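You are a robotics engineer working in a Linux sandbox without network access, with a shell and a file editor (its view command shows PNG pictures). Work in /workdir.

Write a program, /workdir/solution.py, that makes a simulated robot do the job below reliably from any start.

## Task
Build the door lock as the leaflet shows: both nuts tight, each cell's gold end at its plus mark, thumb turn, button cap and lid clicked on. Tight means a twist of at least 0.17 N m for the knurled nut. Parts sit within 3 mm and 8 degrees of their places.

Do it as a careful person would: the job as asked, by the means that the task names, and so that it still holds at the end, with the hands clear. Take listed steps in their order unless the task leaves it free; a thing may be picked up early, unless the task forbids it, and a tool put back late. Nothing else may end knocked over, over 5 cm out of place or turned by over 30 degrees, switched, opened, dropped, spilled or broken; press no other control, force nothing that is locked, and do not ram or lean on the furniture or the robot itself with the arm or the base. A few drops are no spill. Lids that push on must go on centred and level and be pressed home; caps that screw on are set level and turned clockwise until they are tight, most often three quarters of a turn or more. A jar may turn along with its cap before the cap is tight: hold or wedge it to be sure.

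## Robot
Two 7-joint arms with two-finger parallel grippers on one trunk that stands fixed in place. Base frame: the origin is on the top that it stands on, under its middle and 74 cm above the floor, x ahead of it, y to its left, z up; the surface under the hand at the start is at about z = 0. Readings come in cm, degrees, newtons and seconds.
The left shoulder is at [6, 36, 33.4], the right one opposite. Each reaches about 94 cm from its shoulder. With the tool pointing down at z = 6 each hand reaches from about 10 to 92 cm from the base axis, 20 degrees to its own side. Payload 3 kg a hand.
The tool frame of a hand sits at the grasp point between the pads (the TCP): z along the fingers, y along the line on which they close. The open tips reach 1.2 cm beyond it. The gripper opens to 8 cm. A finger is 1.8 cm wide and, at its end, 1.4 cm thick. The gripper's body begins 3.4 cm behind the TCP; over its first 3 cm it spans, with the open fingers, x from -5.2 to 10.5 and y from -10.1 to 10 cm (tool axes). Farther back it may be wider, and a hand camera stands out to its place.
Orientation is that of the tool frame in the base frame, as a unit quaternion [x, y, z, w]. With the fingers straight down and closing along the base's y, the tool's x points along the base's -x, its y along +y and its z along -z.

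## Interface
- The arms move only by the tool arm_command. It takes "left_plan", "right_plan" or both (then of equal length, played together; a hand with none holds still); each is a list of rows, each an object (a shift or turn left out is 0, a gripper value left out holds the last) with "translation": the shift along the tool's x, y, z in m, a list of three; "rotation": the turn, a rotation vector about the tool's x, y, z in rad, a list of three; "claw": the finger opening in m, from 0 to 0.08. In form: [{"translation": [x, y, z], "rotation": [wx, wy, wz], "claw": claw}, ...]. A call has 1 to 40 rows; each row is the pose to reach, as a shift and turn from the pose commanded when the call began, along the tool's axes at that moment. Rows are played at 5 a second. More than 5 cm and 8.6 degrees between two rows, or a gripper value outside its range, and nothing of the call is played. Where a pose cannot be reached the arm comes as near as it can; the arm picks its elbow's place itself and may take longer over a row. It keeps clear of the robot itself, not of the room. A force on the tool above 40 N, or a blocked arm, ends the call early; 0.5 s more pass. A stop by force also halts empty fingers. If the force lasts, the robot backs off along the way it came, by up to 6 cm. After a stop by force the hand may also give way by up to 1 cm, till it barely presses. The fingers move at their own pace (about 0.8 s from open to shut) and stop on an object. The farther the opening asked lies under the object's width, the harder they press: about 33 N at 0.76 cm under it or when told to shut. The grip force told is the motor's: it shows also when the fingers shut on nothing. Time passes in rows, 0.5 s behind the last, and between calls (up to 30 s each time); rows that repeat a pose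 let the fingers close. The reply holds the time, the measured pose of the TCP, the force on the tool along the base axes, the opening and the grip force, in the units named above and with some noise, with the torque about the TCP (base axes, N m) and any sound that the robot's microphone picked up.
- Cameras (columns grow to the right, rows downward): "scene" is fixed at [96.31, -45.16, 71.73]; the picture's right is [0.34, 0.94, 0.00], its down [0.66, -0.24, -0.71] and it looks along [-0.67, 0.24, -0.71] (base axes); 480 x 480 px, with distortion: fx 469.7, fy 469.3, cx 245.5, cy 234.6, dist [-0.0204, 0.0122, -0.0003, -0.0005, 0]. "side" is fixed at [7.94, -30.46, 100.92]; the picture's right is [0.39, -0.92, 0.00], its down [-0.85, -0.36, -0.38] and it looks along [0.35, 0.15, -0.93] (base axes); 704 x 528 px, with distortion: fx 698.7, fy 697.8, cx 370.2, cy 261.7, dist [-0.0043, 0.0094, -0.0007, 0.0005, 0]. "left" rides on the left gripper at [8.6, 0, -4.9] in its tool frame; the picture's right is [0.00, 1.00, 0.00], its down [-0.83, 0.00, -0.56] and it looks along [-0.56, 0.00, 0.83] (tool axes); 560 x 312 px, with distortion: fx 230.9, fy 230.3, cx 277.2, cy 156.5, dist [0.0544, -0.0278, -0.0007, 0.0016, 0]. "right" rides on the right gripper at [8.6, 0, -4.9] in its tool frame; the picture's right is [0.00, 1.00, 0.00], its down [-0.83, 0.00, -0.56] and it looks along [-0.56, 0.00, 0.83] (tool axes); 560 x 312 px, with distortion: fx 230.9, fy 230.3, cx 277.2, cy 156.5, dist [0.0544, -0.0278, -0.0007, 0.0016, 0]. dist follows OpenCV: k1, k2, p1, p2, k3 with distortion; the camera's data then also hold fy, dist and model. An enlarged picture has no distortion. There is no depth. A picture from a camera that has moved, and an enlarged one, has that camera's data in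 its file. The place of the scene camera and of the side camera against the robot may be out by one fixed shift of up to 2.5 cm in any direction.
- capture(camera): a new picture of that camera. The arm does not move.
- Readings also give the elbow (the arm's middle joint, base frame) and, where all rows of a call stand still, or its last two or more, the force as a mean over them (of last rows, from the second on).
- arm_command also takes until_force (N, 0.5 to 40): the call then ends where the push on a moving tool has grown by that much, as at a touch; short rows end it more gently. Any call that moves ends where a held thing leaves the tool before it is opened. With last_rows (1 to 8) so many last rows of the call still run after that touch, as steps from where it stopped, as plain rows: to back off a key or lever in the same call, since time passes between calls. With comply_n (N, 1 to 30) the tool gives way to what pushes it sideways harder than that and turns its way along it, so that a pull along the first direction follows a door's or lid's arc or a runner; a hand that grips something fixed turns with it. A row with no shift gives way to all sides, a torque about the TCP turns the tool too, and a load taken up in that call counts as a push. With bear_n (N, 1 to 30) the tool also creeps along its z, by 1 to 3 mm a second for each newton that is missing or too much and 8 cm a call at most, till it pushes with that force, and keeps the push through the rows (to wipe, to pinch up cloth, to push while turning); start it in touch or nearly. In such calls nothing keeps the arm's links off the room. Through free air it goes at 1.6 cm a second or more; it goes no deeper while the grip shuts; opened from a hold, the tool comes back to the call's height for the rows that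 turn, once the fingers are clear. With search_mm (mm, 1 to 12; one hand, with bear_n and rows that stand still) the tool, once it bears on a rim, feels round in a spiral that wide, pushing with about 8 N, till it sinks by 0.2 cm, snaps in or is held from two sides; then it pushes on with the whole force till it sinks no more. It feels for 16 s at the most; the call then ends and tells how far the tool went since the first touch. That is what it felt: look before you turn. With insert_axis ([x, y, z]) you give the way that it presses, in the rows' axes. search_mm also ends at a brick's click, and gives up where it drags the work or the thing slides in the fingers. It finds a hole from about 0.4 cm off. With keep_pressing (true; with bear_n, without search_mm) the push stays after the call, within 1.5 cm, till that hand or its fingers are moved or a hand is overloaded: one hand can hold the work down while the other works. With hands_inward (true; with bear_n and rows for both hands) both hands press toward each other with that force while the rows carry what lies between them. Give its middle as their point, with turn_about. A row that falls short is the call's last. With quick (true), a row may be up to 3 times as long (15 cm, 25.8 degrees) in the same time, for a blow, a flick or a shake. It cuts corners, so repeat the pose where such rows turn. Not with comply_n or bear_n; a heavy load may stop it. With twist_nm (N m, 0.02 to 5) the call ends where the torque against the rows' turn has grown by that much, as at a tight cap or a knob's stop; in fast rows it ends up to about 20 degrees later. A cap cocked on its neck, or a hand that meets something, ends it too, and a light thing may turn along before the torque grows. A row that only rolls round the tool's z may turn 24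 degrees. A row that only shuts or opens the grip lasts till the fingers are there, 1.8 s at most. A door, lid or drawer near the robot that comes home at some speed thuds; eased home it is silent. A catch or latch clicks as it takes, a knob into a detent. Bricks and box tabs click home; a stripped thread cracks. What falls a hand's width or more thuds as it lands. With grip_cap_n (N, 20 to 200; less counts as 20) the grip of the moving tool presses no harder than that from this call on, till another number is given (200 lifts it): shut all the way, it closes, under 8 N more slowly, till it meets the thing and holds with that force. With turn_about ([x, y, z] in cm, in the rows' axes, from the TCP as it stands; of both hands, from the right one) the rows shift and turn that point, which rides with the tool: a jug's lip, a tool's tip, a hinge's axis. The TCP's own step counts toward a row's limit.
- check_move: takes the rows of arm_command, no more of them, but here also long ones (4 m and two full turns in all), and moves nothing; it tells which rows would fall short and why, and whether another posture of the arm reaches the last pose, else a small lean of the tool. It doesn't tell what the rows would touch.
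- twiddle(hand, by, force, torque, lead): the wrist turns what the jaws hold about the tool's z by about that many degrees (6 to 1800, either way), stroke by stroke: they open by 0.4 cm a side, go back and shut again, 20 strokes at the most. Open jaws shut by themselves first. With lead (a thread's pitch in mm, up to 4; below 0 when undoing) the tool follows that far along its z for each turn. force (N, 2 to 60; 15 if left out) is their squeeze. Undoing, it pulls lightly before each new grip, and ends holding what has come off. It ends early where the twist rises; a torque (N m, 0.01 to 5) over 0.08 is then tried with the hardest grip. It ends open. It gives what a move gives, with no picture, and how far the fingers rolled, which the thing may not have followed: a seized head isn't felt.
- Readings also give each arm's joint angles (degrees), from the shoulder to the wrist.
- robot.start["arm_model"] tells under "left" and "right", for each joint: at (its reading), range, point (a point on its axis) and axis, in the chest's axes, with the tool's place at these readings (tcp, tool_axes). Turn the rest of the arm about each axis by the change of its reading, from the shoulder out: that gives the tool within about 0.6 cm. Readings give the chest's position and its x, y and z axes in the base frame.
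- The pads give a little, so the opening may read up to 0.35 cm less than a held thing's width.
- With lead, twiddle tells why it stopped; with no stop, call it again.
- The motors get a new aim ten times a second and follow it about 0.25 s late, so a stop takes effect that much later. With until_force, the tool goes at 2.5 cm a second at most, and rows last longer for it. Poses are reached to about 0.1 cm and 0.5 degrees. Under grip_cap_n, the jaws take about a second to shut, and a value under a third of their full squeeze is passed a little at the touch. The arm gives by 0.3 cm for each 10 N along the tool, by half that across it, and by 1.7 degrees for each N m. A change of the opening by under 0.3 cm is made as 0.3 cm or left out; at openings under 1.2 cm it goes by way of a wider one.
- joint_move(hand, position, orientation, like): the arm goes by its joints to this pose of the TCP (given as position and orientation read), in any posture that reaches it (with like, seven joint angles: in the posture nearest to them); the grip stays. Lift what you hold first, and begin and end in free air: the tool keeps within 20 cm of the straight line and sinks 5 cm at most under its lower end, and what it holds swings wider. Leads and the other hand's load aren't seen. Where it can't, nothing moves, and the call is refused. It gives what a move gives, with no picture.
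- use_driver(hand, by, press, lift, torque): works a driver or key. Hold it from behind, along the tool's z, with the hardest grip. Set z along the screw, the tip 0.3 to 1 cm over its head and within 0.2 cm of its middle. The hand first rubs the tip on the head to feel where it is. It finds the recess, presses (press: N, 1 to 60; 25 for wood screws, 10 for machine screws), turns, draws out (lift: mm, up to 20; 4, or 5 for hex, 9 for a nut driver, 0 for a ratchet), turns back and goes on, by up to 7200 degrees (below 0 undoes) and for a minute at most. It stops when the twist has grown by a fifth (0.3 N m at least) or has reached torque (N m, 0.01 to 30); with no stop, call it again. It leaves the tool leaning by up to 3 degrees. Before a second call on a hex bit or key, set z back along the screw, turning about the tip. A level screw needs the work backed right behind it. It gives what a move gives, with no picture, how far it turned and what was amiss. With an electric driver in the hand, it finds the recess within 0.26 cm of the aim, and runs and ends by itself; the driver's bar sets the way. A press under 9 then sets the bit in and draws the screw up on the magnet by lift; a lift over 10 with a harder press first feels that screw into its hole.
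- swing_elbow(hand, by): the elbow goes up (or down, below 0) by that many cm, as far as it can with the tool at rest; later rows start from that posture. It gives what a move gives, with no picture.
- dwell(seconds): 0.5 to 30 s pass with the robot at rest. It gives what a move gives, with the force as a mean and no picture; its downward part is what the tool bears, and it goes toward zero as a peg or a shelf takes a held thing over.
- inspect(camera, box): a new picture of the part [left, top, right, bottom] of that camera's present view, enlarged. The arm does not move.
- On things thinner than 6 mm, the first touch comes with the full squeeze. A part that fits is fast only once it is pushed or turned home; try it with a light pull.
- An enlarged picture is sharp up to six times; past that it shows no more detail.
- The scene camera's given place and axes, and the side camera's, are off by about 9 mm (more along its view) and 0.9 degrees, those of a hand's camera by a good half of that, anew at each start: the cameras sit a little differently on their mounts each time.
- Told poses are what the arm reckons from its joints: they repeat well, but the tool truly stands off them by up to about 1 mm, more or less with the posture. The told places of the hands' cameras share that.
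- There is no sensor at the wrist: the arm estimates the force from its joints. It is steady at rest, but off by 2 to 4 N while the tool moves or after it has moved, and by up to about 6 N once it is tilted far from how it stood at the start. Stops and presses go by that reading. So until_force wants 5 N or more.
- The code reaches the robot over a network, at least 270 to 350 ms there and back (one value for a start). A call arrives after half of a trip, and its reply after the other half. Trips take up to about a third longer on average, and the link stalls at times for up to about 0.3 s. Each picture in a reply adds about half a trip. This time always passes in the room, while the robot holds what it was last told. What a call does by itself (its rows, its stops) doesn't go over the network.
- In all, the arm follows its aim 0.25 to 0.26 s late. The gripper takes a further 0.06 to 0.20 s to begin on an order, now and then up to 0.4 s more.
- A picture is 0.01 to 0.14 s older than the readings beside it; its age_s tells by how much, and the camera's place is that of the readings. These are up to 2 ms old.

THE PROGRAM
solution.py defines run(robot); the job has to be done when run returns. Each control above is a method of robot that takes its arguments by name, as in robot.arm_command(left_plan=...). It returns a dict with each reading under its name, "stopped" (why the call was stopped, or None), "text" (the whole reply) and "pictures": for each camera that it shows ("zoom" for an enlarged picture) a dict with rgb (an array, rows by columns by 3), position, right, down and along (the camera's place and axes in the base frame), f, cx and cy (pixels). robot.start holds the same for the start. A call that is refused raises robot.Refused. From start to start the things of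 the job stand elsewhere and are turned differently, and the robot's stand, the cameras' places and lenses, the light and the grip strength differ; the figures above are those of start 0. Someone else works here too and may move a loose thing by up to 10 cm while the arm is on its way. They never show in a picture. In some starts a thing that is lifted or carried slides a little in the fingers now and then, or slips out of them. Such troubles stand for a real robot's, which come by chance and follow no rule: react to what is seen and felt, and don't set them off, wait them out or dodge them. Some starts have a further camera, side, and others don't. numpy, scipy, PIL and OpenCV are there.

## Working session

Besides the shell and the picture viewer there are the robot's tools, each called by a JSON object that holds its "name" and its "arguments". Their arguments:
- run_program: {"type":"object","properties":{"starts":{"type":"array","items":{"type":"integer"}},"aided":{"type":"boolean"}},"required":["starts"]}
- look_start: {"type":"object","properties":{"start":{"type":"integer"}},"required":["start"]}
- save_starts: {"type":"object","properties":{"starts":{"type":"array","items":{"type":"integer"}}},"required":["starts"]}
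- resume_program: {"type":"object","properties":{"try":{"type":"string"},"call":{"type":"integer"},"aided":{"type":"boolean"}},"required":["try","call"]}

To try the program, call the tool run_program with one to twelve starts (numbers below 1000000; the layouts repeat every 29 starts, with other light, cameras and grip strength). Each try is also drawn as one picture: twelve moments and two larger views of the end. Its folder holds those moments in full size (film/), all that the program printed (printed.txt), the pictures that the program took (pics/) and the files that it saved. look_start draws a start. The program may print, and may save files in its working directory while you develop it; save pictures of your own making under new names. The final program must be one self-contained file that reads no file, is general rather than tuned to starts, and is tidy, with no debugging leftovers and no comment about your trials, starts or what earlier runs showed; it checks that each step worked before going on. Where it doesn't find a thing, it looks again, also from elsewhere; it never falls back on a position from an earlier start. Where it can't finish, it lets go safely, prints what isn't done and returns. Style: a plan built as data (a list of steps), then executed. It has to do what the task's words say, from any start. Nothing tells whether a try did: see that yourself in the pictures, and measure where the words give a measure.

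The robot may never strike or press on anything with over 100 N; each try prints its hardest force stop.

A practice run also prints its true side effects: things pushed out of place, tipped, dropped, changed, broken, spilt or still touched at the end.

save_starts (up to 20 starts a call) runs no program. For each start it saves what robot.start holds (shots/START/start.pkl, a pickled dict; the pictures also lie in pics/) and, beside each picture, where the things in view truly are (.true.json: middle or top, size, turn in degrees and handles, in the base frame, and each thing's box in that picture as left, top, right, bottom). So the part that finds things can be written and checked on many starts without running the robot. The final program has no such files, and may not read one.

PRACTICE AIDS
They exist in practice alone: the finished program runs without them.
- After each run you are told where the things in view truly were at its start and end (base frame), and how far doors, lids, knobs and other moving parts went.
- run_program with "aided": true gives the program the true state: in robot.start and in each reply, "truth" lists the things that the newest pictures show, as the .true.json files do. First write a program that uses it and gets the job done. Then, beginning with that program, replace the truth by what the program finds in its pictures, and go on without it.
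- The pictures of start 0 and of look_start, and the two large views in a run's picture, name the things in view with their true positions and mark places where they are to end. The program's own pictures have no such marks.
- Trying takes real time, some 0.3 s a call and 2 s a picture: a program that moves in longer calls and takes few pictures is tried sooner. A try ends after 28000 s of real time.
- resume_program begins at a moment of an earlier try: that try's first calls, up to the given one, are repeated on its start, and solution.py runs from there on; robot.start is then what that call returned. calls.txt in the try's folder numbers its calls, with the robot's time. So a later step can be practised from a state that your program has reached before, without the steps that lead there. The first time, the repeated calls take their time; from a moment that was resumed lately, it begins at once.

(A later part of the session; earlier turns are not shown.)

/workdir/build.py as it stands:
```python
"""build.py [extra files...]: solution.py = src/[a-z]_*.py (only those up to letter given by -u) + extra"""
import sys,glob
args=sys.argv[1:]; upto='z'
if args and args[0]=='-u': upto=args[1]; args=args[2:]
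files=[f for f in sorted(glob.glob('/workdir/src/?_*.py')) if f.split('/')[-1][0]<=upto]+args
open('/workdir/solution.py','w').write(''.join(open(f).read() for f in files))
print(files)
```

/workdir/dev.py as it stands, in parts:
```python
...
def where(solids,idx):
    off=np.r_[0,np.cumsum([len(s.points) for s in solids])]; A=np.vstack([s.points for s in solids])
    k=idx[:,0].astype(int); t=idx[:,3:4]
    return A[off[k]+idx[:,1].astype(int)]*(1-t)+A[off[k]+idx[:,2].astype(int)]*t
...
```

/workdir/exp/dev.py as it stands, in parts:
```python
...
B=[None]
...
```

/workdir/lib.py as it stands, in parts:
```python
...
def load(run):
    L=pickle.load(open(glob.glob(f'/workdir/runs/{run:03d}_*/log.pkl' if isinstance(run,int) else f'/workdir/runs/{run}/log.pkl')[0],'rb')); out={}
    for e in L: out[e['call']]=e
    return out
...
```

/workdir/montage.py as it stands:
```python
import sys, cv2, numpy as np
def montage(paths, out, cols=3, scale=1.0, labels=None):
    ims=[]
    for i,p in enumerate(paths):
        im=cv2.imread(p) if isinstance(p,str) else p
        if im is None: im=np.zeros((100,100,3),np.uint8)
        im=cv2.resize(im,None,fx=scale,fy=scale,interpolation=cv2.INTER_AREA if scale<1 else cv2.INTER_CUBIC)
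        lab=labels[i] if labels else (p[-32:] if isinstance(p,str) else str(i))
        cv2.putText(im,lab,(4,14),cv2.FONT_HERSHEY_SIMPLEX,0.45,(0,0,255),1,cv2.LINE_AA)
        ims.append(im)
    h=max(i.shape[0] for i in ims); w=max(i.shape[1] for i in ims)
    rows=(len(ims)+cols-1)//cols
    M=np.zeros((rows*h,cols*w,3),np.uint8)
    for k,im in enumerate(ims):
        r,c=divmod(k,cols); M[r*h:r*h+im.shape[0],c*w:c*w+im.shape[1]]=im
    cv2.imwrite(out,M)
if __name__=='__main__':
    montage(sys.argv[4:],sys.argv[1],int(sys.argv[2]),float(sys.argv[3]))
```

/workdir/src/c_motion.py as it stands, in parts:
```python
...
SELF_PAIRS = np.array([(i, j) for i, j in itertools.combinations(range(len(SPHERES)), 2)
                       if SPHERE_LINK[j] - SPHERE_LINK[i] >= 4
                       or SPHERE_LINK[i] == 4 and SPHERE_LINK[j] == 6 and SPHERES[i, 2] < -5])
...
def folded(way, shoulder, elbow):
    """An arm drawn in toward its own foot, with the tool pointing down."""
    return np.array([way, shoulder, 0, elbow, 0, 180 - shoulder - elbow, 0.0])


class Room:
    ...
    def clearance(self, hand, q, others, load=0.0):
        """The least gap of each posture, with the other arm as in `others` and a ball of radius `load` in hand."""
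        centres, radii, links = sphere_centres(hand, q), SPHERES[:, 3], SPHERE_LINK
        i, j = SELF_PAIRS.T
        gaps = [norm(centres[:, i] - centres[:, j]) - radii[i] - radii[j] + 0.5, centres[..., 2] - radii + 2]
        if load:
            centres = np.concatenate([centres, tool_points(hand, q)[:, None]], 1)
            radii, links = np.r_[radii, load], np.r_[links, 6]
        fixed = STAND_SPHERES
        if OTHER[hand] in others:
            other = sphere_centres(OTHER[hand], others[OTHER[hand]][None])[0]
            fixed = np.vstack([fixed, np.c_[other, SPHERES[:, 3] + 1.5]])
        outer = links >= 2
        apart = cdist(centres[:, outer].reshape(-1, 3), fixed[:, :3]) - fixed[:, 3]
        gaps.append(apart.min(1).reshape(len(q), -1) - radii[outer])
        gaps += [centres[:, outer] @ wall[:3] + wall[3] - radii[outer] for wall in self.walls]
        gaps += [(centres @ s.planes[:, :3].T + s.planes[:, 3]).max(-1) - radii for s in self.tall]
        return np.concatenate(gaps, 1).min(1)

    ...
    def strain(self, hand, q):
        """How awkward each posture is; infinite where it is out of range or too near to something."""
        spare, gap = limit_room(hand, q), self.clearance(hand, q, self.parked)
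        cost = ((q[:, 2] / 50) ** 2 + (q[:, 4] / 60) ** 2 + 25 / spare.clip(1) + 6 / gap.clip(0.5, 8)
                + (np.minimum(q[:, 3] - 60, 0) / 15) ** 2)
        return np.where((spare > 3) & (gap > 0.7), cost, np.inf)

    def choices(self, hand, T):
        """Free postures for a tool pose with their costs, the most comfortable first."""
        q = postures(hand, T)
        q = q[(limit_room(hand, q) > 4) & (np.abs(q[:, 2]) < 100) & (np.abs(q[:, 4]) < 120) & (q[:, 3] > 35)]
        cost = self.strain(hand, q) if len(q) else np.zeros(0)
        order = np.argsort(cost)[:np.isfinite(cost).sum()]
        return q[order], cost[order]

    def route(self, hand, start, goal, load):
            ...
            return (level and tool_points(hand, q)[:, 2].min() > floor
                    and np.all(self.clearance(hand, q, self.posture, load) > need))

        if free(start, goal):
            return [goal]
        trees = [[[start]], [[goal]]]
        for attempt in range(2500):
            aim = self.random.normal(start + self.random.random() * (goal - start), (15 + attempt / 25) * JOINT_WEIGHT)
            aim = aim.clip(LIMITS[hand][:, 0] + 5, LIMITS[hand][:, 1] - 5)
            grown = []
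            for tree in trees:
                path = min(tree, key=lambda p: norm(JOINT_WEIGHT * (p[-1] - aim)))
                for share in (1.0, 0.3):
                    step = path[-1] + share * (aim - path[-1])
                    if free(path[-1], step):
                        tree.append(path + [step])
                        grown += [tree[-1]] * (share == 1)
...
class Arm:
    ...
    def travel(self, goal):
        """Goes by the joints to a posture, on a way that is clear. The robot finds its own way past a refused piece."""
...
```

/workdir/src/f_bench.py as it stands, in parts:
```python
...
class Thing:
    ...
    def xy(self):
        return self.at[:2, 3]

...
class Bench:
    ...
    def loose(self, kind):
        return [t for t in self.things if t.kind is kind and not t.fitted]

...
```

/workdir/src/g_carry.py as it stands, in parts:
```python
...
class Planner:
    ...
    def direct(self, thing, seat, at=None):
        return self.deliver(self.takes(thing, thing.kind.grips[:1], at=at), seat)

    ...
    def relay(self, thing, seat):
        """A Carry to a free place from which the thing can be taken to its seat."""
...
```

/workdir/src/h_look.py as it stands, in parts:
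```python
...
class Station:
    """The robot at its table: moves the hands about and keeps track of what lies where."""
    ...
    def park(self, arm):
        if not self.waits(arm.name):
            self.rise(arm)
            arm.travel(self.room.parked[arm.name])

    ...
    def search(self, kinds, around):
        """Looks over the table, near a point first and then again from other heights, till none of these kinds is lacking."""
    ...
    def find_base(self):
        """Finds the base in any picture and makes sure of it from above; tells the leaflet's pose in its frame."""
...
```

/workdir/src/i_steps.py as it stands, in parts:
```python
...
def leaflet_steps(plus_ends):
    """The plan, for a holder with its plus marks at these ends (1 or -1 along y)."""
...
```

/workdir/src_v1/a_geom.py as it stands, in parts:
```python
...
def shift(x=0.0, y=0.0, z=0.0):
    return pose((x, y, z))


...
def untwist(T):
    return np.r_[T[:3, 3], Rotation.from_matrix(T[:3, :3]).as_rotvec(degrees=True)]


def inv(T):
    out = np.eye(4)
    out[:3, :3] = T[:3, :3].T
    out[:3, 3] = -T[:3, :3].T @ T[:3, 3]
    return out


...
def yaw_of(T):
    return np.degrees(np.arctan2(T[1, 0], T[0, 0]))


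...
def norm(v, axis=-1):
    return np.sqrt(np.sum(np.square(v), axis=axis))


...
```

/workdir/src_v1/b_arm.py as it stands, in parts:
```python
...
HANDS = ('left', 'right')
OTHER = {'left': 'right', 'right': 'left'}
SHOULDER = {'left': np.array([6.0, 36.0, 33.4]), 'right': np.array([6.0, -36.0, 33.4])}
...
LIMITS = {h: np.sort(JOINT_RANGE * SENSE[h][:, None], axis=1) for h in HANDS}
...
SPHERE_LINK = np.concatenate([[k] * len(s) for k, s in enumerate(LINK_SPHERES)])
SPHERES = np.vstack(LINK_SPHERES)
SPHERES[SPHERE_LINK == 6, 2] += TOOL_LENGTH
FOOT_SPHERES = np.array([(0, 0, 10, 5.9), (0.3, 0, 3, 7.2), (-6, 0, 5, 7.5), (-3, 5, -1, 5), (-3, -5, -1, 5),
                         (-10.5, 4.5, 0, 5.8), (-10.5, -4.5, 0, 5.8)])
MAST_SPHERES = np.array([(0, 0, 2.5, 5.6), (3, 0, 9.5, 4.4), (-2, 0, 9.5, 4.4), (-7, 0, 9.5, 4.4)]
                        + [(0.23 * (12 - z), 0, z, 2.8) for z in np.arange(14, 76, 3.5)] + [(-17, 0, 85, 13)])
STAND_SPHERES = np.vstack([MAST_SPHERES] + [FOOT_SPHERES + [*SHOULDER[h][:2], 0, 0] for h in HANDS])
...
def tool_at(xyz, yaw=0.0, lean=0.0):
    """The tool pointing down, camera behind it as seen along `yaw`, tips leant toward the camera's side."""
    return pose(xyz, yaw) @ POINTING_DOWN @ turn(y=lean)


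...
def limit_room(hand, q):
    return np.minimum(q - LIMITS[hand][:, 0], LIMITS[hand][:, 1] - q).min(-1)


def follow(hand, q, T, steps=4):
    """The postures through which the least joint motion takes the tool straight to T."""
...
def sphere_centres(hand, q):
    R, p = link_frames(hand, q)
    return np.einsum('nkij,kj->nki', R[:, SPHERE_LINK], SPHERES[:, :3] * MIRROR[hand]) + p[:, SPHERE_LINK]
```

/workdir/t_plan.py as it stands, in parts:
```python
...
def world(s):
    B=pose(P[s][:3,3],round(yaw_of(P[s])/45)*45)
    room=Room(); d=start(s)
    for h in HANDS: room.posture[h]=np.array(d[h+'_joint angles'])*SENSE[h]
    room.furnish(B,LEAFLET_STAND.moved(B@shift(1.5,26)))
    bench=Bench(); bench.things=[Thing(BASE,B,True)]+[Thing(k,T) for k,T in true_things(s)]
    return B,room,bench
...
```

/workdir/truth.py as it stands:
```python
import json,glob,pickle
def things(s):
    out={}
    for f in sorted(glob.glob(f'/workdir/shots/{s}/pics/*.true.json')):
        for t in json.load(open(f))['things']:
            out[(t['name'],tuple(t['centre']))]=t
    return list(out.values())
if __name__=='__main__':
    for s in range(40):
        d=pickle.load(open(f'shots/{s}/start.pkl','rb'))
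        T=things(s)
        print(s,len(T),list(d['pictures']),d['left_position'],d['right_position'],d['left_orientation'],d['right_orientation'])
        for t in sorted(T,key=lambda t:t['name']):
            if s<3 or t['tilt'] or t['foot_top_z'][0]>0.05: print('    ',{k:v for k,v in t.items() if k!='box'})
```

```bash
cd /workdir && cat > exp/probe.py <<'E'

def run(robot):
    st=Station(robot); room=st.room; out=[]
    rng=np.random.default_rng(1)
    for hand in HANDS:
        o=OTHER[hand]
        st.arms[o].travel(folded(-110 if o=='right' else 60,-30,125))
        arm=st.arms[hand]
        for yaw0 in (0,90,180,270):
          for y0 in (-22,0,22):
            q,c=room.choices(hand,tool_at((33,y0,16),yaw0))
            if not len(q): continue
            try: arm.travel(q[0])
            except Trouble: continue
            for n in range(24):
                tgt=[np.array([0,0.]),SHOULDER['left'][:2],SHOULDER['right'][:2]][n%3]
                if abs(tgt[1]-y0)>45: continue
                a=np.radians(rng.uniform(-60,60)); d=np.array([np.cos(a),np.sin(a)])
                z=rng.choice([3,3,8,16]); yaw=yaw0+rng.uniform(-45,45); lean=rng.choice([0,0,0,15,-15,30])
                poses=[tool_at((*(tgt+d*r),z),yaw,lean) for r in np.linspace(30,6,40)]
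                rows=[]
                for T in poses:
                    m=untwist(inv(arm.aim)@T); rows.append({'translation':(m[:3]/100).tolist(),'rotation':np.radians(m[3:]).tolist()})
                try: r=robot.check_move(**{hand+'_plan':rows})
                except robot.Refused as e: print(e); continue
                out.append(dict(hand=hand,q=arm.q,other=room.posture[o].copy(),poses=poses,text=r['text'],reply={k:v for k,v in r.items() if k not in('text','pictures')}))
    pickle.dump(out,open('probe.pkl','wb')); print(len(out))
E
python build.py exp/dev.py exp/probe.py
```

```text
['/workdir/src/a_geom.py', '/workdir/src/b_arm.py', '/workdir/src/c_motion.py', '/workdir/src/d_shapes.py', '/workdir/src/e_vision.py', '/workdir/src/f_bench.py', '/workdir/src/g_carry.py', '/workdir/src/h_look.py', '/workdir/src/i_steps.py', '/workdir/src/j_work.py', 'exp/dev.py', 'exp/probe.py']
```

{"name": "run_program", "arguments": {"starts": [5]}}

```text
start 5: the program crashed; ended at 119 s after 246 calls; force stops 1, the hardest at 96 N; side effects: none; picture: runs/016_start5/film.png
truly, at the start (base frame, cm): dead bolt middle [25.7, -27.6, 0.7], turned -170.0 degrees; round buzzer middle [35.3, -35.4, 0.7], turned -143.0 degrees; worm motor middle [16.1, -20.1, 0.9], turned -51.0 degrees; large gear middle [18.9, 9.1, 0.8], turned -148.0 degrees; small gear middle [22.7, 0.6, 0.8], turned -98.0 degrees; circuit board middle [25.8, -6.7, 0.8], turned -124.0 degrees; lock cover middle [68.0, -29.0, 2.3], turned 51.0 degrees; teal cell middle [25.0, 15.4, 0.7], turned -158.0 degrees; teal cell middle [36.3, 7.7, 0.7], turned -103.0 degrees; teal cell middle [34.6, -2.6, 1.2], turned -57.0 degrees; teal cell middle [41.9, 2.2, 0.7], turned 179.0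 degrees; knurled nut middle [56.1, -33.4, 0.7], turned 43.0 degrees; knurled nut middle [47.8, -34.3, 0.7], turned -7.0 degrees; thumb turn middle [62.5, -18.1, 1.1], turned 46.0 degrees; red button cap middle [51.7, -25.8, 0.6], turned 157.0 degrees; battery lid middle [50.4, -13.2, 1.6], turned -94.0 degrees
truly, at the end (base frame, cm): dead bolt middle [25.7, -27.6, 0.7], turned -170.0 degrees; round buzzer middle [35.3, -35.4, 0.7], turned -143.0 degrees; worm motor middle [16.1, -20.1, 0.9], turned -51.0 degrees; large gear middle [18.9, 9.1, 0.8], turned -148.0 degrees; small gear middle [22.7, 0.6, 0.8], turned -98.0 degrees; circuit board middle [25.8, -6.7, 0.8], turned -124.0 degrees; lock cover middle [68.0, -29.0, 2.3], turned 51.0 degrees; teal cell middle [25.0, 15.4, 0.7], turned -158.0 degrees; teal cell middle [36.3, 7.7, 0.7], turned -103.0 degrees; teal cell middle [34.6, -2.6, 1.2], turned -57.0 degrees; teal cell middle [41.9, 2.2, 0.7], turned 179.0 degrees; knurled nut middle [56.1, -33.4, 0.7], turned 43.0 degrees; knurled nut middle [47.8, -34.3, 0.7], turned -7.0 degrees; thumb turn middle [62.5, -18.1, 1.1], turned 46.0 degrees; red button cap middle [51.7, -25.8, 0.6], turned 157.0 degrees; battery lid middle [50.4, -13.2, 1.6], turned -94.0 degrees
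Traceback (most recent call last):
  File "solution.py", line 1805, in run
    st.arms[o].travel(folded(-110 if o=='right' else 60,-30,125))
    ~~~~~~~~~~~~~~~~~^^^^^^^^^^^^^^^^^^^^^^^^^^^^^^^^^^^^^^^^^^^^
  File "solution.py", line 555, in travel
    self.swing(q)
    ~~~~~~~~~~^^^
  File "solution.py", line 566, in swing
    raise Trouble(f'the {self.name} arm was stopped on its way')
<run_path>.Trouble: the left arm was stopped on its way
```

```bash
cd /workdir && python - <<'E'
s=open('exp/probe.py').read()
s=s.replace("    rng=np","    st.find_base()\n    rng=np").replace("st.arms[o].travel(folded(-110 if o=='right' else 60,-30,125))","st.park(st.arms[o])")
s=s.replace("            for n in range(24):","            pickle.dump(out,open('probe.pkl','wb'))\n            for n in range(24):")
s=s.replace("for y0 in (-22,0,22)","for y0 in (-22,0,12)").replace("abs(tgt[1]-y0)>45","abs(tgt[1]-y0)>40")
open('exp/probe.py','w').write(s)
E
python build.py exp/dev.py exp/probe.py >/dev/null
```

```text
(no output)
```

{"name": "run_program", "arguments": {"starts": [1], "aided": true}}

```text
start 1: the program ran to its end; ended at 299 s after 495 calls; force stops 0; side effects: none; picture: runs/017_start1/film.png
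truly, at the start (base frame, cm): dead bolt middle [31.1, -42.2, 0.7], turned -89.0 degrees; round buzzer middle [39.6, -33.0, 0.7], turned 2.0 degrees; worm motor middle [27.3, 12.5, 0.9], turned 42.0 degrees; large gear middle [20.4, 3.7, 0.8], turned 124.0 degrees; small gear middle [39.6, -9.5, 0.8], turned 177.0 degrees; circuit board middle [38.7, 2.7, 0.8], turned 80.0 degrees; lock cover middle [54.1, -60.4, 2.3], turned 11.0 degrees; teal cell middle [28.4, -3.9, 0.7], turned 77.0 degrees; teal cell middle [37.2, -4.5, 0.7], turned -136.0 degrees; teal cell middle [51.6, -13.3, 0.7], turned 99.0 degrees; teal cell middle [44.5, -17.8, 1.2], turned -90.0 degrees; knurled nut middle [33.0, -50.2, 0.7], turned 138.0 degrees; knurled nut middle [26.9, -62.4, 0.7], turned 78.0 degrees; thumb turn middle [40.0, -55.2, 1.1], turned -4.0 degrees; red button cap middle [43.9, -36.3, 0.6], turned 168.0 degrees; battery lid middle [47.0, -28.1, 1.6], turned -129.0 degrees
truly, at the end (base frame, cm): dead bolt middle [31.1, -42.2, 0.7], turned -89.0 degrees; round buzzer middle [39.6, -33.0, 0.7], turned 2.0 degrees; worm motor middle [27.3, 12.5, 0.9], turned 42.0 degrees; large gear middle [20.4, 3.7, 0.8], turned 124.0 degrees; small gear middle [39.6, -9.5, 0.8], turned 177.0 degrees; circuit board middle [38.7, 2.7, 0.8], turned 80.0 degrees; lock cover middle [54.1, -60.4, 2.3], turned 11.0 degrees; teal cell middle [28.4, -3.9, 0.7], turned 77.0 degrees; teal cell middle [37.2, -4.5, 0.7], turned -136.0 degrees; teal cell middle [51.6, -13.3, 0.7], turned 99.0 degrees; teal cell middle [44.5, -17.8, 1.2], turned -90.0 degrees; knurled nut middle [33.0, -50.2, 0.7], turned 138.0 degrees; knurled nut middle [26.9, -62.4, 0.7], turned 78.0 degrees; thumb turn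 middle [40.0, -55.2, 1.1], turned -4.0 degrees; red button cap middle [43.9, -36.3, 0.6], turned 168.0 degrees; battery lid middle [47.0, -28.1, 1.6], turned -129.0 degrees
448
```

```bash
cd /workdir && python - <<'E'
import pickle,re,collections
P=pickle.load(open('runs/017_start1/probe.pkl','rb'))
print(P[0]['reply'].keys())
for p in P[:3]: print(p['text'][:700]);print()
C=collections.Counter(re.sub(r'[-\d.]+','#',p['text'])[:260] for p in P)
for t,n in C.most_common(14): print(n,t)
E
```

```text
dict_keys(['stopped', 'every row is in reach', 'truth'])
every row is in reach

left hand would fall short: row 19, 20, 21, 22, 23, 24, 25, 26, 27, 28, 29, 30, 31, 32, 33, 34, 35, 36, 37, 38, 39, 40 (row 19: the arm would meet the robot's body; short by 0.5 cm and 0.0 degrees; no clear posture reaches the last pose from here)

left hand would fall short: row 29, 30, 31, 32, 33, 34, 35, 36, 37, 38, 39, 40 (row 29: the arm would meet the robot's body; short by 0.5 cm and 0.0 degrees; no clear posture reaches the last pose from here)

22 every row is in reach
20 left hand would fall short: row #, #, #, #, #, #, #, #, #, #, #, #, #, #, #, #, #, #, #, #, #, #, #, #, #, #, #, #, #, #, #, #, #, #, #, #, #, #, #, # (row #: the arm would meet the robot's body; short by # cm and # degrees; no clear posture reaches the last p
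20 right hand would fall short: row #, #, #, #, #, #, #, #, #, #, #, #, #, #, #, #, #, #, #, #, #, #, #, #, #, #, #, #, #, #, #, #, #, #, #, #, #, #, #, # (row #: the arm would meet the robot's body; short by # cm and # degrees; no clear posture reaches the last 
15 right hand would fall short: row #, #, #, #, #, #, #, #, #, #, #, #, #, #, #, #, #, #, #, #, #, #, #, #, #, #, #, #, #, #, #, #, #, #, #, #, #, #, #, # (row #: the arm is stretched; short by # cm and # degrees; no clear posture reaches the last pose from here)
13 left hand would fall short: row #, #, #, #, #, #, #, #, #, #, #, #, #, #, #, #, #, #, #, #, #, #, #, #, #, #, #, #, #, #, #, #, #, #, #, #, #, #, #, # (row #: the arm is stretched; short by # cm and # degrees; no clear posture reaches the last pose from here)
9 left hand would fall short: row #, #, #, #, #, #, #, #, #, #, #, #, #, #, #, #, #, #, #, #, #, # (row #: the arm would meet the robot's body; short by # cm and # degrees; no clear posture reaches the last pose from here)
9 right hand would fall short: row #, #, #, #, #, #, #, #, #, #, #, #, #, #, #, #, #, #, #, #, #, #, #, #, #, #, #, #, #, #, #, #, #, #, #, #, #, #, #, # (row #: joint # at its end (# is at the shoulder); short by # cm and # degrees; no clear posture reaches the
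9 right hand would fall short: row #, #, #, #, #, #, #, #, #, #, #, # (row #: the arm would meet the robot's body; short by # cm and # degrees; no clear posture reaches the last pose from here)
8 left hand would fall short: row #, #, #, # (row #: the arm would meet the robot's body; short by # cm and # degrees; no clear posture reaches the last pose from here)
8 right hand would fall short: row #, #, #, #, #, #, #, #, #, #, #, #, #, #, #, #, #, #, #, #, #, #, # (row #: the arm would meet the robot's body; short by # cm and # degrees; no clear posture reaches the last pose from here)
8 right hand would fall short: row #, #, #, #, #, #, #, #, #, #, #, #, #, #, #, #, #, #, # (row #: the arm would meet the robot's body; short by # cm and # degrees; no clear posture reaches the last pose from here)
7 left hand would fall short: row #, #, #, #, #, #, #, #, #, #, #, #, #, #, #, #, #, #, #, #, #, #, #, # (row #: the arm would meet the robot's body; short by # cm and # degrees; no clear posture reaches the last pose from here)
7 left hand would fall short: row #, #, #, #, #, #, #, #, #, #, #, #, #, #, #, #, #, #, #, #, #, #, # (row #: the arm would meet the robot's body; short by # cm and # degrees; no clear posture reaches the last pose from here)
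7 right hand would fall short: row #, #, #, # (row #: the arm would meet the robot's body; short by # cm and # degrees; no clear posture reaches the last pose from here)
```

```bash
cd /workdir && cat > t_probe.py <<'E'
from lib import *
import re,collections
P=pickle.load(open('runs/017_start1/probe.pkl','rb'))
rows=[]
for p in P:
    m=re.search(r'\(row (\d+): ([^;]*); short by ([\d.]+)',p['text'])
    n=int(m[1]) if m else 41
    why=m[2] if m else 'ok'
    if n<3: continue
    h=p['hand']; q=follow(h,p['q'],p['poses'][0],12)[-1]; Q=[q]
    for T in p['poses'][1:min(n,40)]: Q.append(follow(h,Q[-1],T,1)[-1])
    rows.append((h,np.array(Q),p['other'],why))
pickle.dump(rows,open('probe_rows.pkl','wb'))
print(collections.Counter(r[3] for r in rows))
E
python t_probe.py && cat > t_probe2.py <<'E'
from lib import *
import collections
rows=pickle.load(open('probe_rows.pkl','rb'))
out=collections.defaultdict(list)
for h,Q,o,why in rows:
    if 'meet' not in why: continue
    c=sphere_centres(h,Q[-1:])[0]; R=SPHERES[:,3]
    oc=sphere_centres(OTHER[h],o[None])[0]
    groups={'mast':MAST_SPHERES,'ownfoot':FOOT_SPHERES+[*SHOULDER[h][:2],0,0],'otherfoot':FOOT_SPHERES+[*SHOULDER[OTHER[h]][:2],0,0],'otherarm':np.c_[oc,R]}
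    best=[]
    for g,F in groups.items():
        d=cdist(c,F[:,:3])-F[:,3]-R[:,None]; d[SPHERE_LINK<2]=99
        i,j=np.unravel_index(d.argmin(),d.shape); best.append((d[i,j],g,i,j))
    i,j=SELF_PAIRS.T; d=norm(c[i]-c[j])-R[i]-R[j]; k=d.argmin(); best.append((d[k],'self',j[k],i[k]))
    d,g,i,j=min(best)
    out[g,int(SPHERE_LINK[i]),tuple(SPHERES[i].round(1).tolist())].append((round(float(d),1),int(j)))
for k in sorted(out): print(k,' '.join(f'{d}/{j}' for d,j in sorted(out[k])))
E
python t_probe2.py
```

```text
Counter({"the arm would meet the robot's body": 220, 'ok': 22, 'the arm would meet the other arm': 21, 'joint 4 at its end (1 is at the shoulder)': 21, 'joint 2, 4 at its end (1 is at the shoulder)': 10, 'joint 4, 7 at its end (1 is at the shoulder)': 7, 'joint 4, 6 at its end (1 is at the shoulder)': 2, 'joint 3, 4 at its end (1 is at the shoulder)': 1, 'joint 2, 4, 7 at its end (1 is at the shoulder)': 1})
('mast', 4, (0.0, 0.0, -23.0, 5.8)) -3.7/12
('mast', 4, (0.0, 3.0, -18.5, 5.3)) -6.5/10
('mast', 4, (0.0, 4.5, 0.0, 5.2)) -6.2/7 -5.7/7 -2.7/8
('mast', 4, (0.0, 6.5, -14.0, 3.8)) -4.8/11
('mast', 4, (0.0, 8.3, -10.0, 3.5)) -4.7/9 3.0/8
('mast', 4, (0.0, 8.3, 0.0, 5.0)) -6.0/10 -5.5/10 -5.4/10 -5.2/7 -4.5/6 -4.5/7 -4.4/6 -4.2/10 -3.9/7 -3.9/10 -3.7/10 -3.6/9 -3.4/7 -3.3/7 -3.0/8 -2.8/10 -2.6/11 -2.3/10 -1.8/8 -1.8/10 -1.7/6 -1.6/8 -1.5/10 0.2/8 1.8/8
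('mast', 4, (0.0, 9.3, -6.0, 3.7)) -4.3/11 1.4/6 2.5/8 2.8/7
('mast', 5, (-8.8, 0.0, -4.0, 5.0)) -2.6/7 -2.3/7
('mast', 5, (-4.5, 0.0, -0.5, 5.2)) -4.9/6 -4.8/9
('mast', 6, (-4.0, 0.0, 11.7, 2.5)) -5.5/1 -4.6/1 -3.1/1 -2.3/1
('mast', 6, (-4.0, 0.0, 14.7, 2.5)) -4.7/1 -4.6/1 -4.2/1 -3.2/1 -2.4/4 -2.2/4 -1.8/1
('mast', 6, (0.0, -7.7, 11.2, 3.0)) -4.6/1 -1.8/1 -1.5/1 -1.2/7
('mast', 6, (0.0, -7.7, 14.4, 3.0)) -5.0/1 -4.8/1 -4.7/1 -4.5/1 -4.2/1 -4.2/1 -3.5/1 -2.7/1 -2.0/1 -2.0/6 -1.8/2 -1.6/6 -1.5/6
('mast', 6, (0.0, -4.0, 14.0, 3.3)) -3.8/1 -3.4/1 -3.3/1 -1.8/1 -1.6/1
('mast', 6, (0.0, 0.0, 13.7, 3.5)) -3.9/1
('mast', 6, (0.0, 4.0, 14.0, 3.3)) -4.5/1 -4.2/1 -4.1/1 -3.8/1 -3.7/1 -2.7/4 -2.6/1
('mast', 6, (0.0, 7.7, 11.2, 3.0)) -2.2/7
('mast', 6, (0.0, 7.7, 14.4, 3.0)) -5.2/1 -5.0/1 -4.8/1 -4.8/1 -4.5/1 -4.5/1 -4.5/1 -4.1/1 -4.1/1 -3.7/1 -3.4/1 -3.2/1 -2.6/1 -2.3/1 -2.1/1 -1.8/1 -1.8/6 -1.8/6 -0.5/6 0.1/1
('mast', 6, (8.8, 0.0, 14.8, 2.5)) -5.1/1 -5.1/1 -4.9/1 -4.8/1 -4.7/1 -4.7/1 -4.6/1 -4.1/1 -3.9/1 -3.7/1 -2.9/1 -2.8/1 -2.7/1 -2.7/2 -2.6/1 -2.5/1 -2.5/1 -2.5/4 -2.4/1 -2.3/1 -1.7/5
('otherarm', 4, (0.0, 8.3, 0.0, 5.0)) -3.1/5 -2.7/7 -2.2/5 -1.1/5 -0.5/3 -0.3/5 -0.1/5 -0.1/8 0.0/3 0.0/4 0.2/5 2.0/5 2.2/6
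('otherarm', 4, (0.0, 9.3, -6.0, 3.7)) -1.6/5
('otherarm', 5, (-8.8, 0.0, -4.0, 5.0)) -0.4/8 0.0/5 0.1/8 0.1/9 0.1/9 0.3/8 0.4/2 0.7/9 1.1/5 1.9/5 2.1/5 2.2/7 2.5/6 4.5/6
('otherarm', 5, (-8.8, 0.0, 1.0, 5.0)) 0.6/5
('otherarm', 6, (-4.0, 0.0, 14.7, 2.5)) 3.5/4
('otherarm', 6, (0.0, -7.7, 11.2, 3.0)) 3.6/4 3.9/4
('otherarm', 6, (0.0, -7.7, 14.4, 3.0)) 0.3/3 0.9/3 3.9/4 4.7/4 4.8/4
('otherarm', 6, (0.0, -6.0, 8.4, 3.0)) -0.1/5
('otherarm', 6, (0.0, 7.7, 11.2, 3.0)) 3.9/4
('otherarm', 6, (0.0, 7.7, 14.4, 3.0)) 1.1/3 4.5/4
('otherarm', 6, (8.8, 0.0, 14.8, 2.5)) 0.2/4 0.2/4 0.4/3 3.8/4
('otherfoot', 6, (-4.0, 0.0, 14.7, 2.5)) 3.1/1
('otherfoot', 6, (0.0, -7.7, 11.2, 3.0)) 3.1/0 3.4/0
('otherfoot', 6, (0.0, -7.7, 14.4, 3.0)) 2.9/1 3.5/1 3.7/0 3.7/1 3.9/1 4.0/1 4.0/1 4.2/1 4.2/1
('otherfoot', 6, (0.0, 7.7, 11.2, 3.0)) 3.3/0
('otherfoot', 6, (0.0, 7.7, 14.4, 3.0)) 3.2/0 3.2/1 3.4/1 3.5/1 3.7/0 3.7/0 3.8/1
('otherfoot', 6, (8.8, 0.0, 14.8, 2.5)) 3.0/1 3.4/0 3.5/0 3.5/1 3.6/0 3.6/0 3.7/0
('ownfoot', 6, (0.0, -7.7, 14.4, 3.0)) 3.0/1 3.2/1 4.1/0
('ownfoot', 6, (0.0, 7.7, 11.2, 3.0)) 3.4/0
('ownfoot', 6, (0.0, 7.7, 14.4, 3.0)) 3.0/0 3.4/1
('ownfoot', 6, (8.8, 0.0, 14.8, 2.5)) 2.5/0 3.1/0 3.4/0 3.5/1 3.7/1 4.1/1
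('self', 4, (0.0, 4.5, 0.0, 5.2)) -7.1/2
('self', 4, (0.0, 8.3, 0.0, 5.0)) -4.5/2 0.5/2 2.5/3
('self', 4, (0.0, 9.3, -6.0, 3.7)) 0.3/0
('self', 5, (-8.8, 0.0, -4.0, 5.0)) -1.5/5 -1.2/5 -0.7/5 0.7/5 0.9/0 2.0/5 2.2/5 2.3/5 2.8/5 2.9/0 3.3/5
('self', 5, (0.0, -0.8, 0.0, 5.2)) -3.7/2 -2.2/2 -1.5/3 -1.5/3 -1.3/3 -0.4/2 -0.3/3 0.1/2 0.3/3 1.1/4 1.5/3 2.7/5 5.0/5 6.8/0 7.6/1 9.9/6
('self', 6, (0.0, 7.7, 14.4, 3.0)) 7.1/3
```

```bash
cd /workdir && cat > t_probe3.py <<'E'
from lib import *
rows=pickle.load(open('probe_rows.pkl','rb'))
np.set_printoptions(linewidth=200,suppress=True,precision=0)
n=0
for h,Q,o,why in rows:
    if why.startswith('joint 4 ') and n<6: n+=1; print(h,Q[-1],why[:12],len(Q))
i,j=SELF_PAIRS.T; R=SPHERES[:,3]
ok=[];bad=[]
for h,Q,o,why in rows:
    c=sphere_centres(h,Q); d=norm(c[:,i]-c[:,j])-R[i]-R[j]
    far=(SPHERE_LINK[i]<=1)
    F=np.vstack([FOOT_SPHERES+[*SHOULDER[k][:2],0,0] for k in HANDS]+[np.c_[sphere_centres(OTHER[h],o[None])[0],R]])
    m=SPHERE_LINK>=2
    rest=(cdist(c[-1][m],F[:,:3])-F[:,3]-R[m,None]).min()
    mast=(cdist(c[-1][m],MAST_SPHERES[:,:3])-MAST_SPHERES[:,3]-R[m,None]).min()
    if 'body' in why and rest>5 and mast>1: print(h,len(Q),Q[-1],round(d[-1,far].min(),1),round(d[-1,~far].min(),1),round(rest,1),round(mast,1))
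E
python t_probe3.py
```

```text
left [ 17.   9. -50. 182.   9.   6. -32.] joint 4 at i 20
left [-22.  -9.   0. 183.   1.   7. -30.] joint 4 at i 10
left [ 12. -15.  28. 182.  16.  28. -15.] joint 4 at i 18
left [ -9.  -9.  16. 182.  20.   7.  19.] joint 4 at i 10
left [  -7.  -14.  -68.  178.  -60.   15. -110.] joint 4 at i 10
left [  2. -11. -37. 176. -67.  40. -17.] joint 4 at i 14
left 21 [ -44.   24.  -38.  134.   50.   40. -140.] 25.1 9.7 8.0 1.8
left 18 [ -3. -43. -26. 181. -19.  56.  20.] 5.0 11.5 10.5 19.4
left 6 [ 15. -31.  -2. 179.  -2.  33. 231.] 7.6 9.6 16.0 18.9
left 11 [  5.  10. -39. 172. 167.  31.  12.] 0.7 11.3 6.5 13.8
right 6 [-45. -28.  10. 175. -15.  40. -54.] 9.9 11.0 14.9 20.5
right 15 [ 67. -34.  12. 179. -24.  53. -41.] 7.1 10.7 10.3 8.7
right 6 [ 20. -32. -19. 179. -18.  34. -54.] 6.8 11.2 14.7 25.0
right 13 [ -57.  -19.   70.  176.   31.   30. -221.] 2.7 9.7 12.7 18.7
right 16 [ -35.   29.   55.  171. -146.   18.  -99.] -0.7 11.0 6.6 11.8
```

```bash
cd /workdir && python - <<'E'
import re
s=open('src/b_arm.py').read()
s=s.replace("""FOOT_SPHERES = np.array([(0, 0, 10, 5.9), (0.3, 0, 3, 7.2), (-6, 0, 5, 7.5), (-3, 5, -1, 5), (-3, -5, -1, 5),
                         (-10.5, 4.5, 0, 5.8), (-10.5, -4.5, 0, 5.8)])""","""FOOT_SPHERES = np.array([(0, 0, 10, 5.9), (0.3, 0, 3, 7.2), (-6, 0, 5, 7.5), (-3, 5, -1, 5), (-3, -5, -1, 5),
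                         (-10.5, 4.5, 0, 5.8), (-10.5, -4.5, 0, 5.8)])
OWN_MARGIN = 3.6""")
open('src/b_arm.py','w').write(s)
s=open('src/c_motion.py').read()
s=s.replace("""        gaps = [norm(centres[:, i] - centres[:, j]) - radii[i] - radii[j] + 0.5, centres[..., 2] - radii + 2]""",
"""        gaps = [norm(centres[:, i] - centres[:, j]) - radii[i] - radii[j] - np.where(links[i] < 2, OWN_MARGIN, -0.5),
                centres[..., 2] - radii + 2]""")
s=s.replace("""        fixed = STAND_SPHERES
""","""        fixed = STAND_SPHERES + np.outer(np.arange(len(STAND_SPHERES)) >= len(MAST_SPHERES), [0, 0, 0, OWN_MARGIN])
""")
s=s.replace("SPHERES[:, 3] + 1.5]","SPHERES[:, 3] + OWN_MARGIN + 0.5]")
s=s.replace("(spare > 3) & (gap > 0.7)","(spare > 7) & (gap > 0.7)").replace("(limit_room(hand, q) > 4)","(limit_room(hand, q) > 9)").replace("LIMITS[hand][:, 0] + 5, LIMITS[hand][:, 1] - 5","LIMITS[hand][:, 0] + 12, LIMITS[hand][:, 1] - 12")
open('src/c_motion.py','w').write(s)
E
cat > t_plan2.py <<'E'
from t_plan import *
for s in map(int,sys.argv[1:]):
    t=time.time(); B,room,bench=world(s); pl=Planner(room,bench)
    print(s,B[:2,3].round(),yaw_of(B).round(),end=': ')
    for st in leaflet_steps((1,-1,1,-1)):
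        L=bench.loose(st.kind)
        if not L: print(st.kind.name,'?',end=', '); continue
        cs=[c for c in (pl.direct(t,B@st.seat@shift(z=st.stop)) for t in L) if c]
        if cs:
            c=min(cs,key=lambda c:c.cost); print(f'{c.hand[0]}{c.cost:.0f}',end=' '); th=c.thing
        else:
            th=L[0]; t1=time.time(); c=pl.relay(th,B@st.seat@shift(z=st.stop))
            print(f'<{c.hand[0]}{c.cost:.0f}'+(f'/{np.degrees(np.arccos(-c.hold[2,2])):.0f}' if c.hold[2,2]>-.999 else '')+'>' if c else f'[{st.kind.name.upper()} {th.xy.round()} {yaw_of(th.at):.0f}]',end=' ')
        th.at=B@st.seat; th.fitted=True
    print(round(time.time()-t),flush=True)
E
(timeout 560 python t_plan2.py $(seq 0 14) > o1.txt &  timeout 560 python t_plan2.py $(seq 15 28) > o2.txt; wait); cat o1.txt o2.txt
```

```text
0 [ 31. -16.] -45.0: l13 l17 l18 l18 l8 l17 l8 <r23/45> l8 r11 r10 r11 r5 <r7> l4 l9 8
1 [ 31. -24.] -90.0: l13 l13 l17 <l8> l11 <l11/15> l7 l20 l10 l9 <r4> <r10/15> <r11> <r7> <r6> l4 12
2 [ 31. -24.] -90.0: l13 l13 l13 l15 [BUZZER [ 19. -31.] 175] <r10/15> l9 l9 l9 <r6> <r5> <r13/30> <r13> <r17> <r15/30> r12 18
3 [ 31. -16.] -45.0: l14 l15 <r14> <r14/15> r10 <l11> <r26/45> <l11> r11 l7 r10 l4 r6 l6 l8 l4 9
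4 [ 31. -17.] -45.0: l16 r26 <l9> <r10> <l14> <l14/15> l9 <r13/15> r13 l8 r10 l4 l6 l8 l6 l4 14
5 [ 35. -20.] -45.0: l15 l18 r23 <r14> l10 l14 l8 <l15> r8 l7 r5 r12 r5 l6 l6 l4 8
6 [ 31. -17.] -45.0: l14 l16 l20 r25 <l20> <l18> <l14> <l19/15> l7 r9 r10 l4 l4 l8 l4 l6 13
7 [ 31. -17.] -45.0: l14 l15 l19 r26 l8 l13 <r7> r10 <l11/15> l10 r10 l4 r5 l8 <l10> l4 11
8 [40. 26.] -135.0: l14 l16 l17 <l9> r9 r13 l13 <r14/15> l8 l29 r8 r4 l5 r8 r5 r4 7
9 [ 26. -19.] -90.0: l13 l16 l17 <l7> <l11/15> [BOLT [ 28. -41.] -133] l6 <r14> l15 l9 <r6> <r24/30> <r13> <r41/45> <r10> l4 16
10 [ 26. -19.] -90.0: l14 l14 l16 <l7> buzzer ?, [BOLT [ 25. -40.] -78] <l11> l9 <r6> l8 <r6> l5 <r10/15> <r13> <r8> l4 10
11 [ 25. -19.] -90.0: l13 l15 l20 <l11> l10 [BOLT [ 10. -21.] -33] l6 <r8> <r7> l10 <r6> <r22/45> <r10> l7 <r15/15> l4 12
12 [ 31. -16.] -45.0: l14 r25 <r14/15> <l10> <r12/15> l15 <r10> <l19/15> r13 r12 r10 l11 r6 l7 l5 l4 11
13 [ 31. -16.] -45.0: l13 l14 <l15/15> <l15/30> l8 l13 <l21/15> <r13> r12 l8 r10 r12 r5 l10 l5 l4 9
14 [ 31. -16.] -45.0: l13 l14 l18 l19 r10 <l9> <l18/15> <l15> l6 <l13/15> r10 r12 r6 l6 <r11/15> l4 9
15 [ 31. -16.] -45.0: r24 r26 <r12> <l11> l8 <l12> l5 l11 r17 [SMALL GEAR [ 12. -25.] 108] r12 r11 r5 l11 <l10> l4 9
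16 [40. 26.] -135.0: l17 r19 <l11> <l8> r8 r13 l13 l9 l8 l10 l10 r4 r4 r7 <l11> r4 7
17 [ 31. -17.] -45.0: l13 l14 r24 <r19> <l12/15> r24 l8 <r12> l8 <l10/15> r10 r11 r5 <l15/15> l5 l5 15
18 [40. 25.] -135.0: l13 r13 r13 <l9> <r12> <r19> l12 l8 l9 r7 r5 r4 r4 r6 r5 r4 12
19 [ 31. -16.] -45.0: l24 r27 <r11> <l7> l11 <r8> <r9> [MOTOR [9. 3.] 26] l7 l8 r10 r12 r5 l6 l25 l4 9
20 [ 31. -16.] -45.0: r22 r26 <r13> <l12> l9 <l15> <l22/45> <r12/15> l5 <l19/15> r9 l4 r6 l6 l4 l5 14
21 [ 31. -16.] -45.0: l15 l17 r23 <r9> l8 r26 <r8> l16 l8 r9 r8 r12 r12 l6 l5 l9 8
22 [ 26. -19.] -90.0: l13 l15 l17 l16 <r8> [BOLT [  5. -24.] -167] l6 l16 [LARGE GEAR [ 16. -25.] 17] l9 <r7> l6 <r13/30> l7 <r8> l5 17
23 [ 31. -16.] -45.0: l14 l14 l17 <l27/45> l9 <l17/15> <l13> r13 l7 l9 r10 r13 r12 l7 l5 l4 9
24 [ 31. -16.] -45.0: l13 l14 <l16> <r10> l12 <l28> <r15> l8 l8 r9 r10 l4 <r15/15> l6 l5 l6 10
25 [ 31. -16.] -45.0: l15 l15 l14 <l8> r10 <l13> <r10> l9 r11 <l11/15> r10 r11 <l10/15> l8 l5 l4 10
26 [ 31. -16.] -45.0: l13 l23 <l9> <r12/15> l12 r22 l12 <r13> l6 r9 r10 l4 r5 <r7> l10 l4 9
27 [ 31. -16.] -45.0: l14 l15 <r15/15> <r11> l9 r22 <r13> <l11> r12 l12 r10 r12 <l12/15> l6 l5 l4 9
28 [ 30. -24.] -90.0: l13 l12 l14 <l10> <r16/30> <l11/15> l6 l8 l7 l9 <r5> <r10/15> <r13/30> <l10/15> <r7> l4 14
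```

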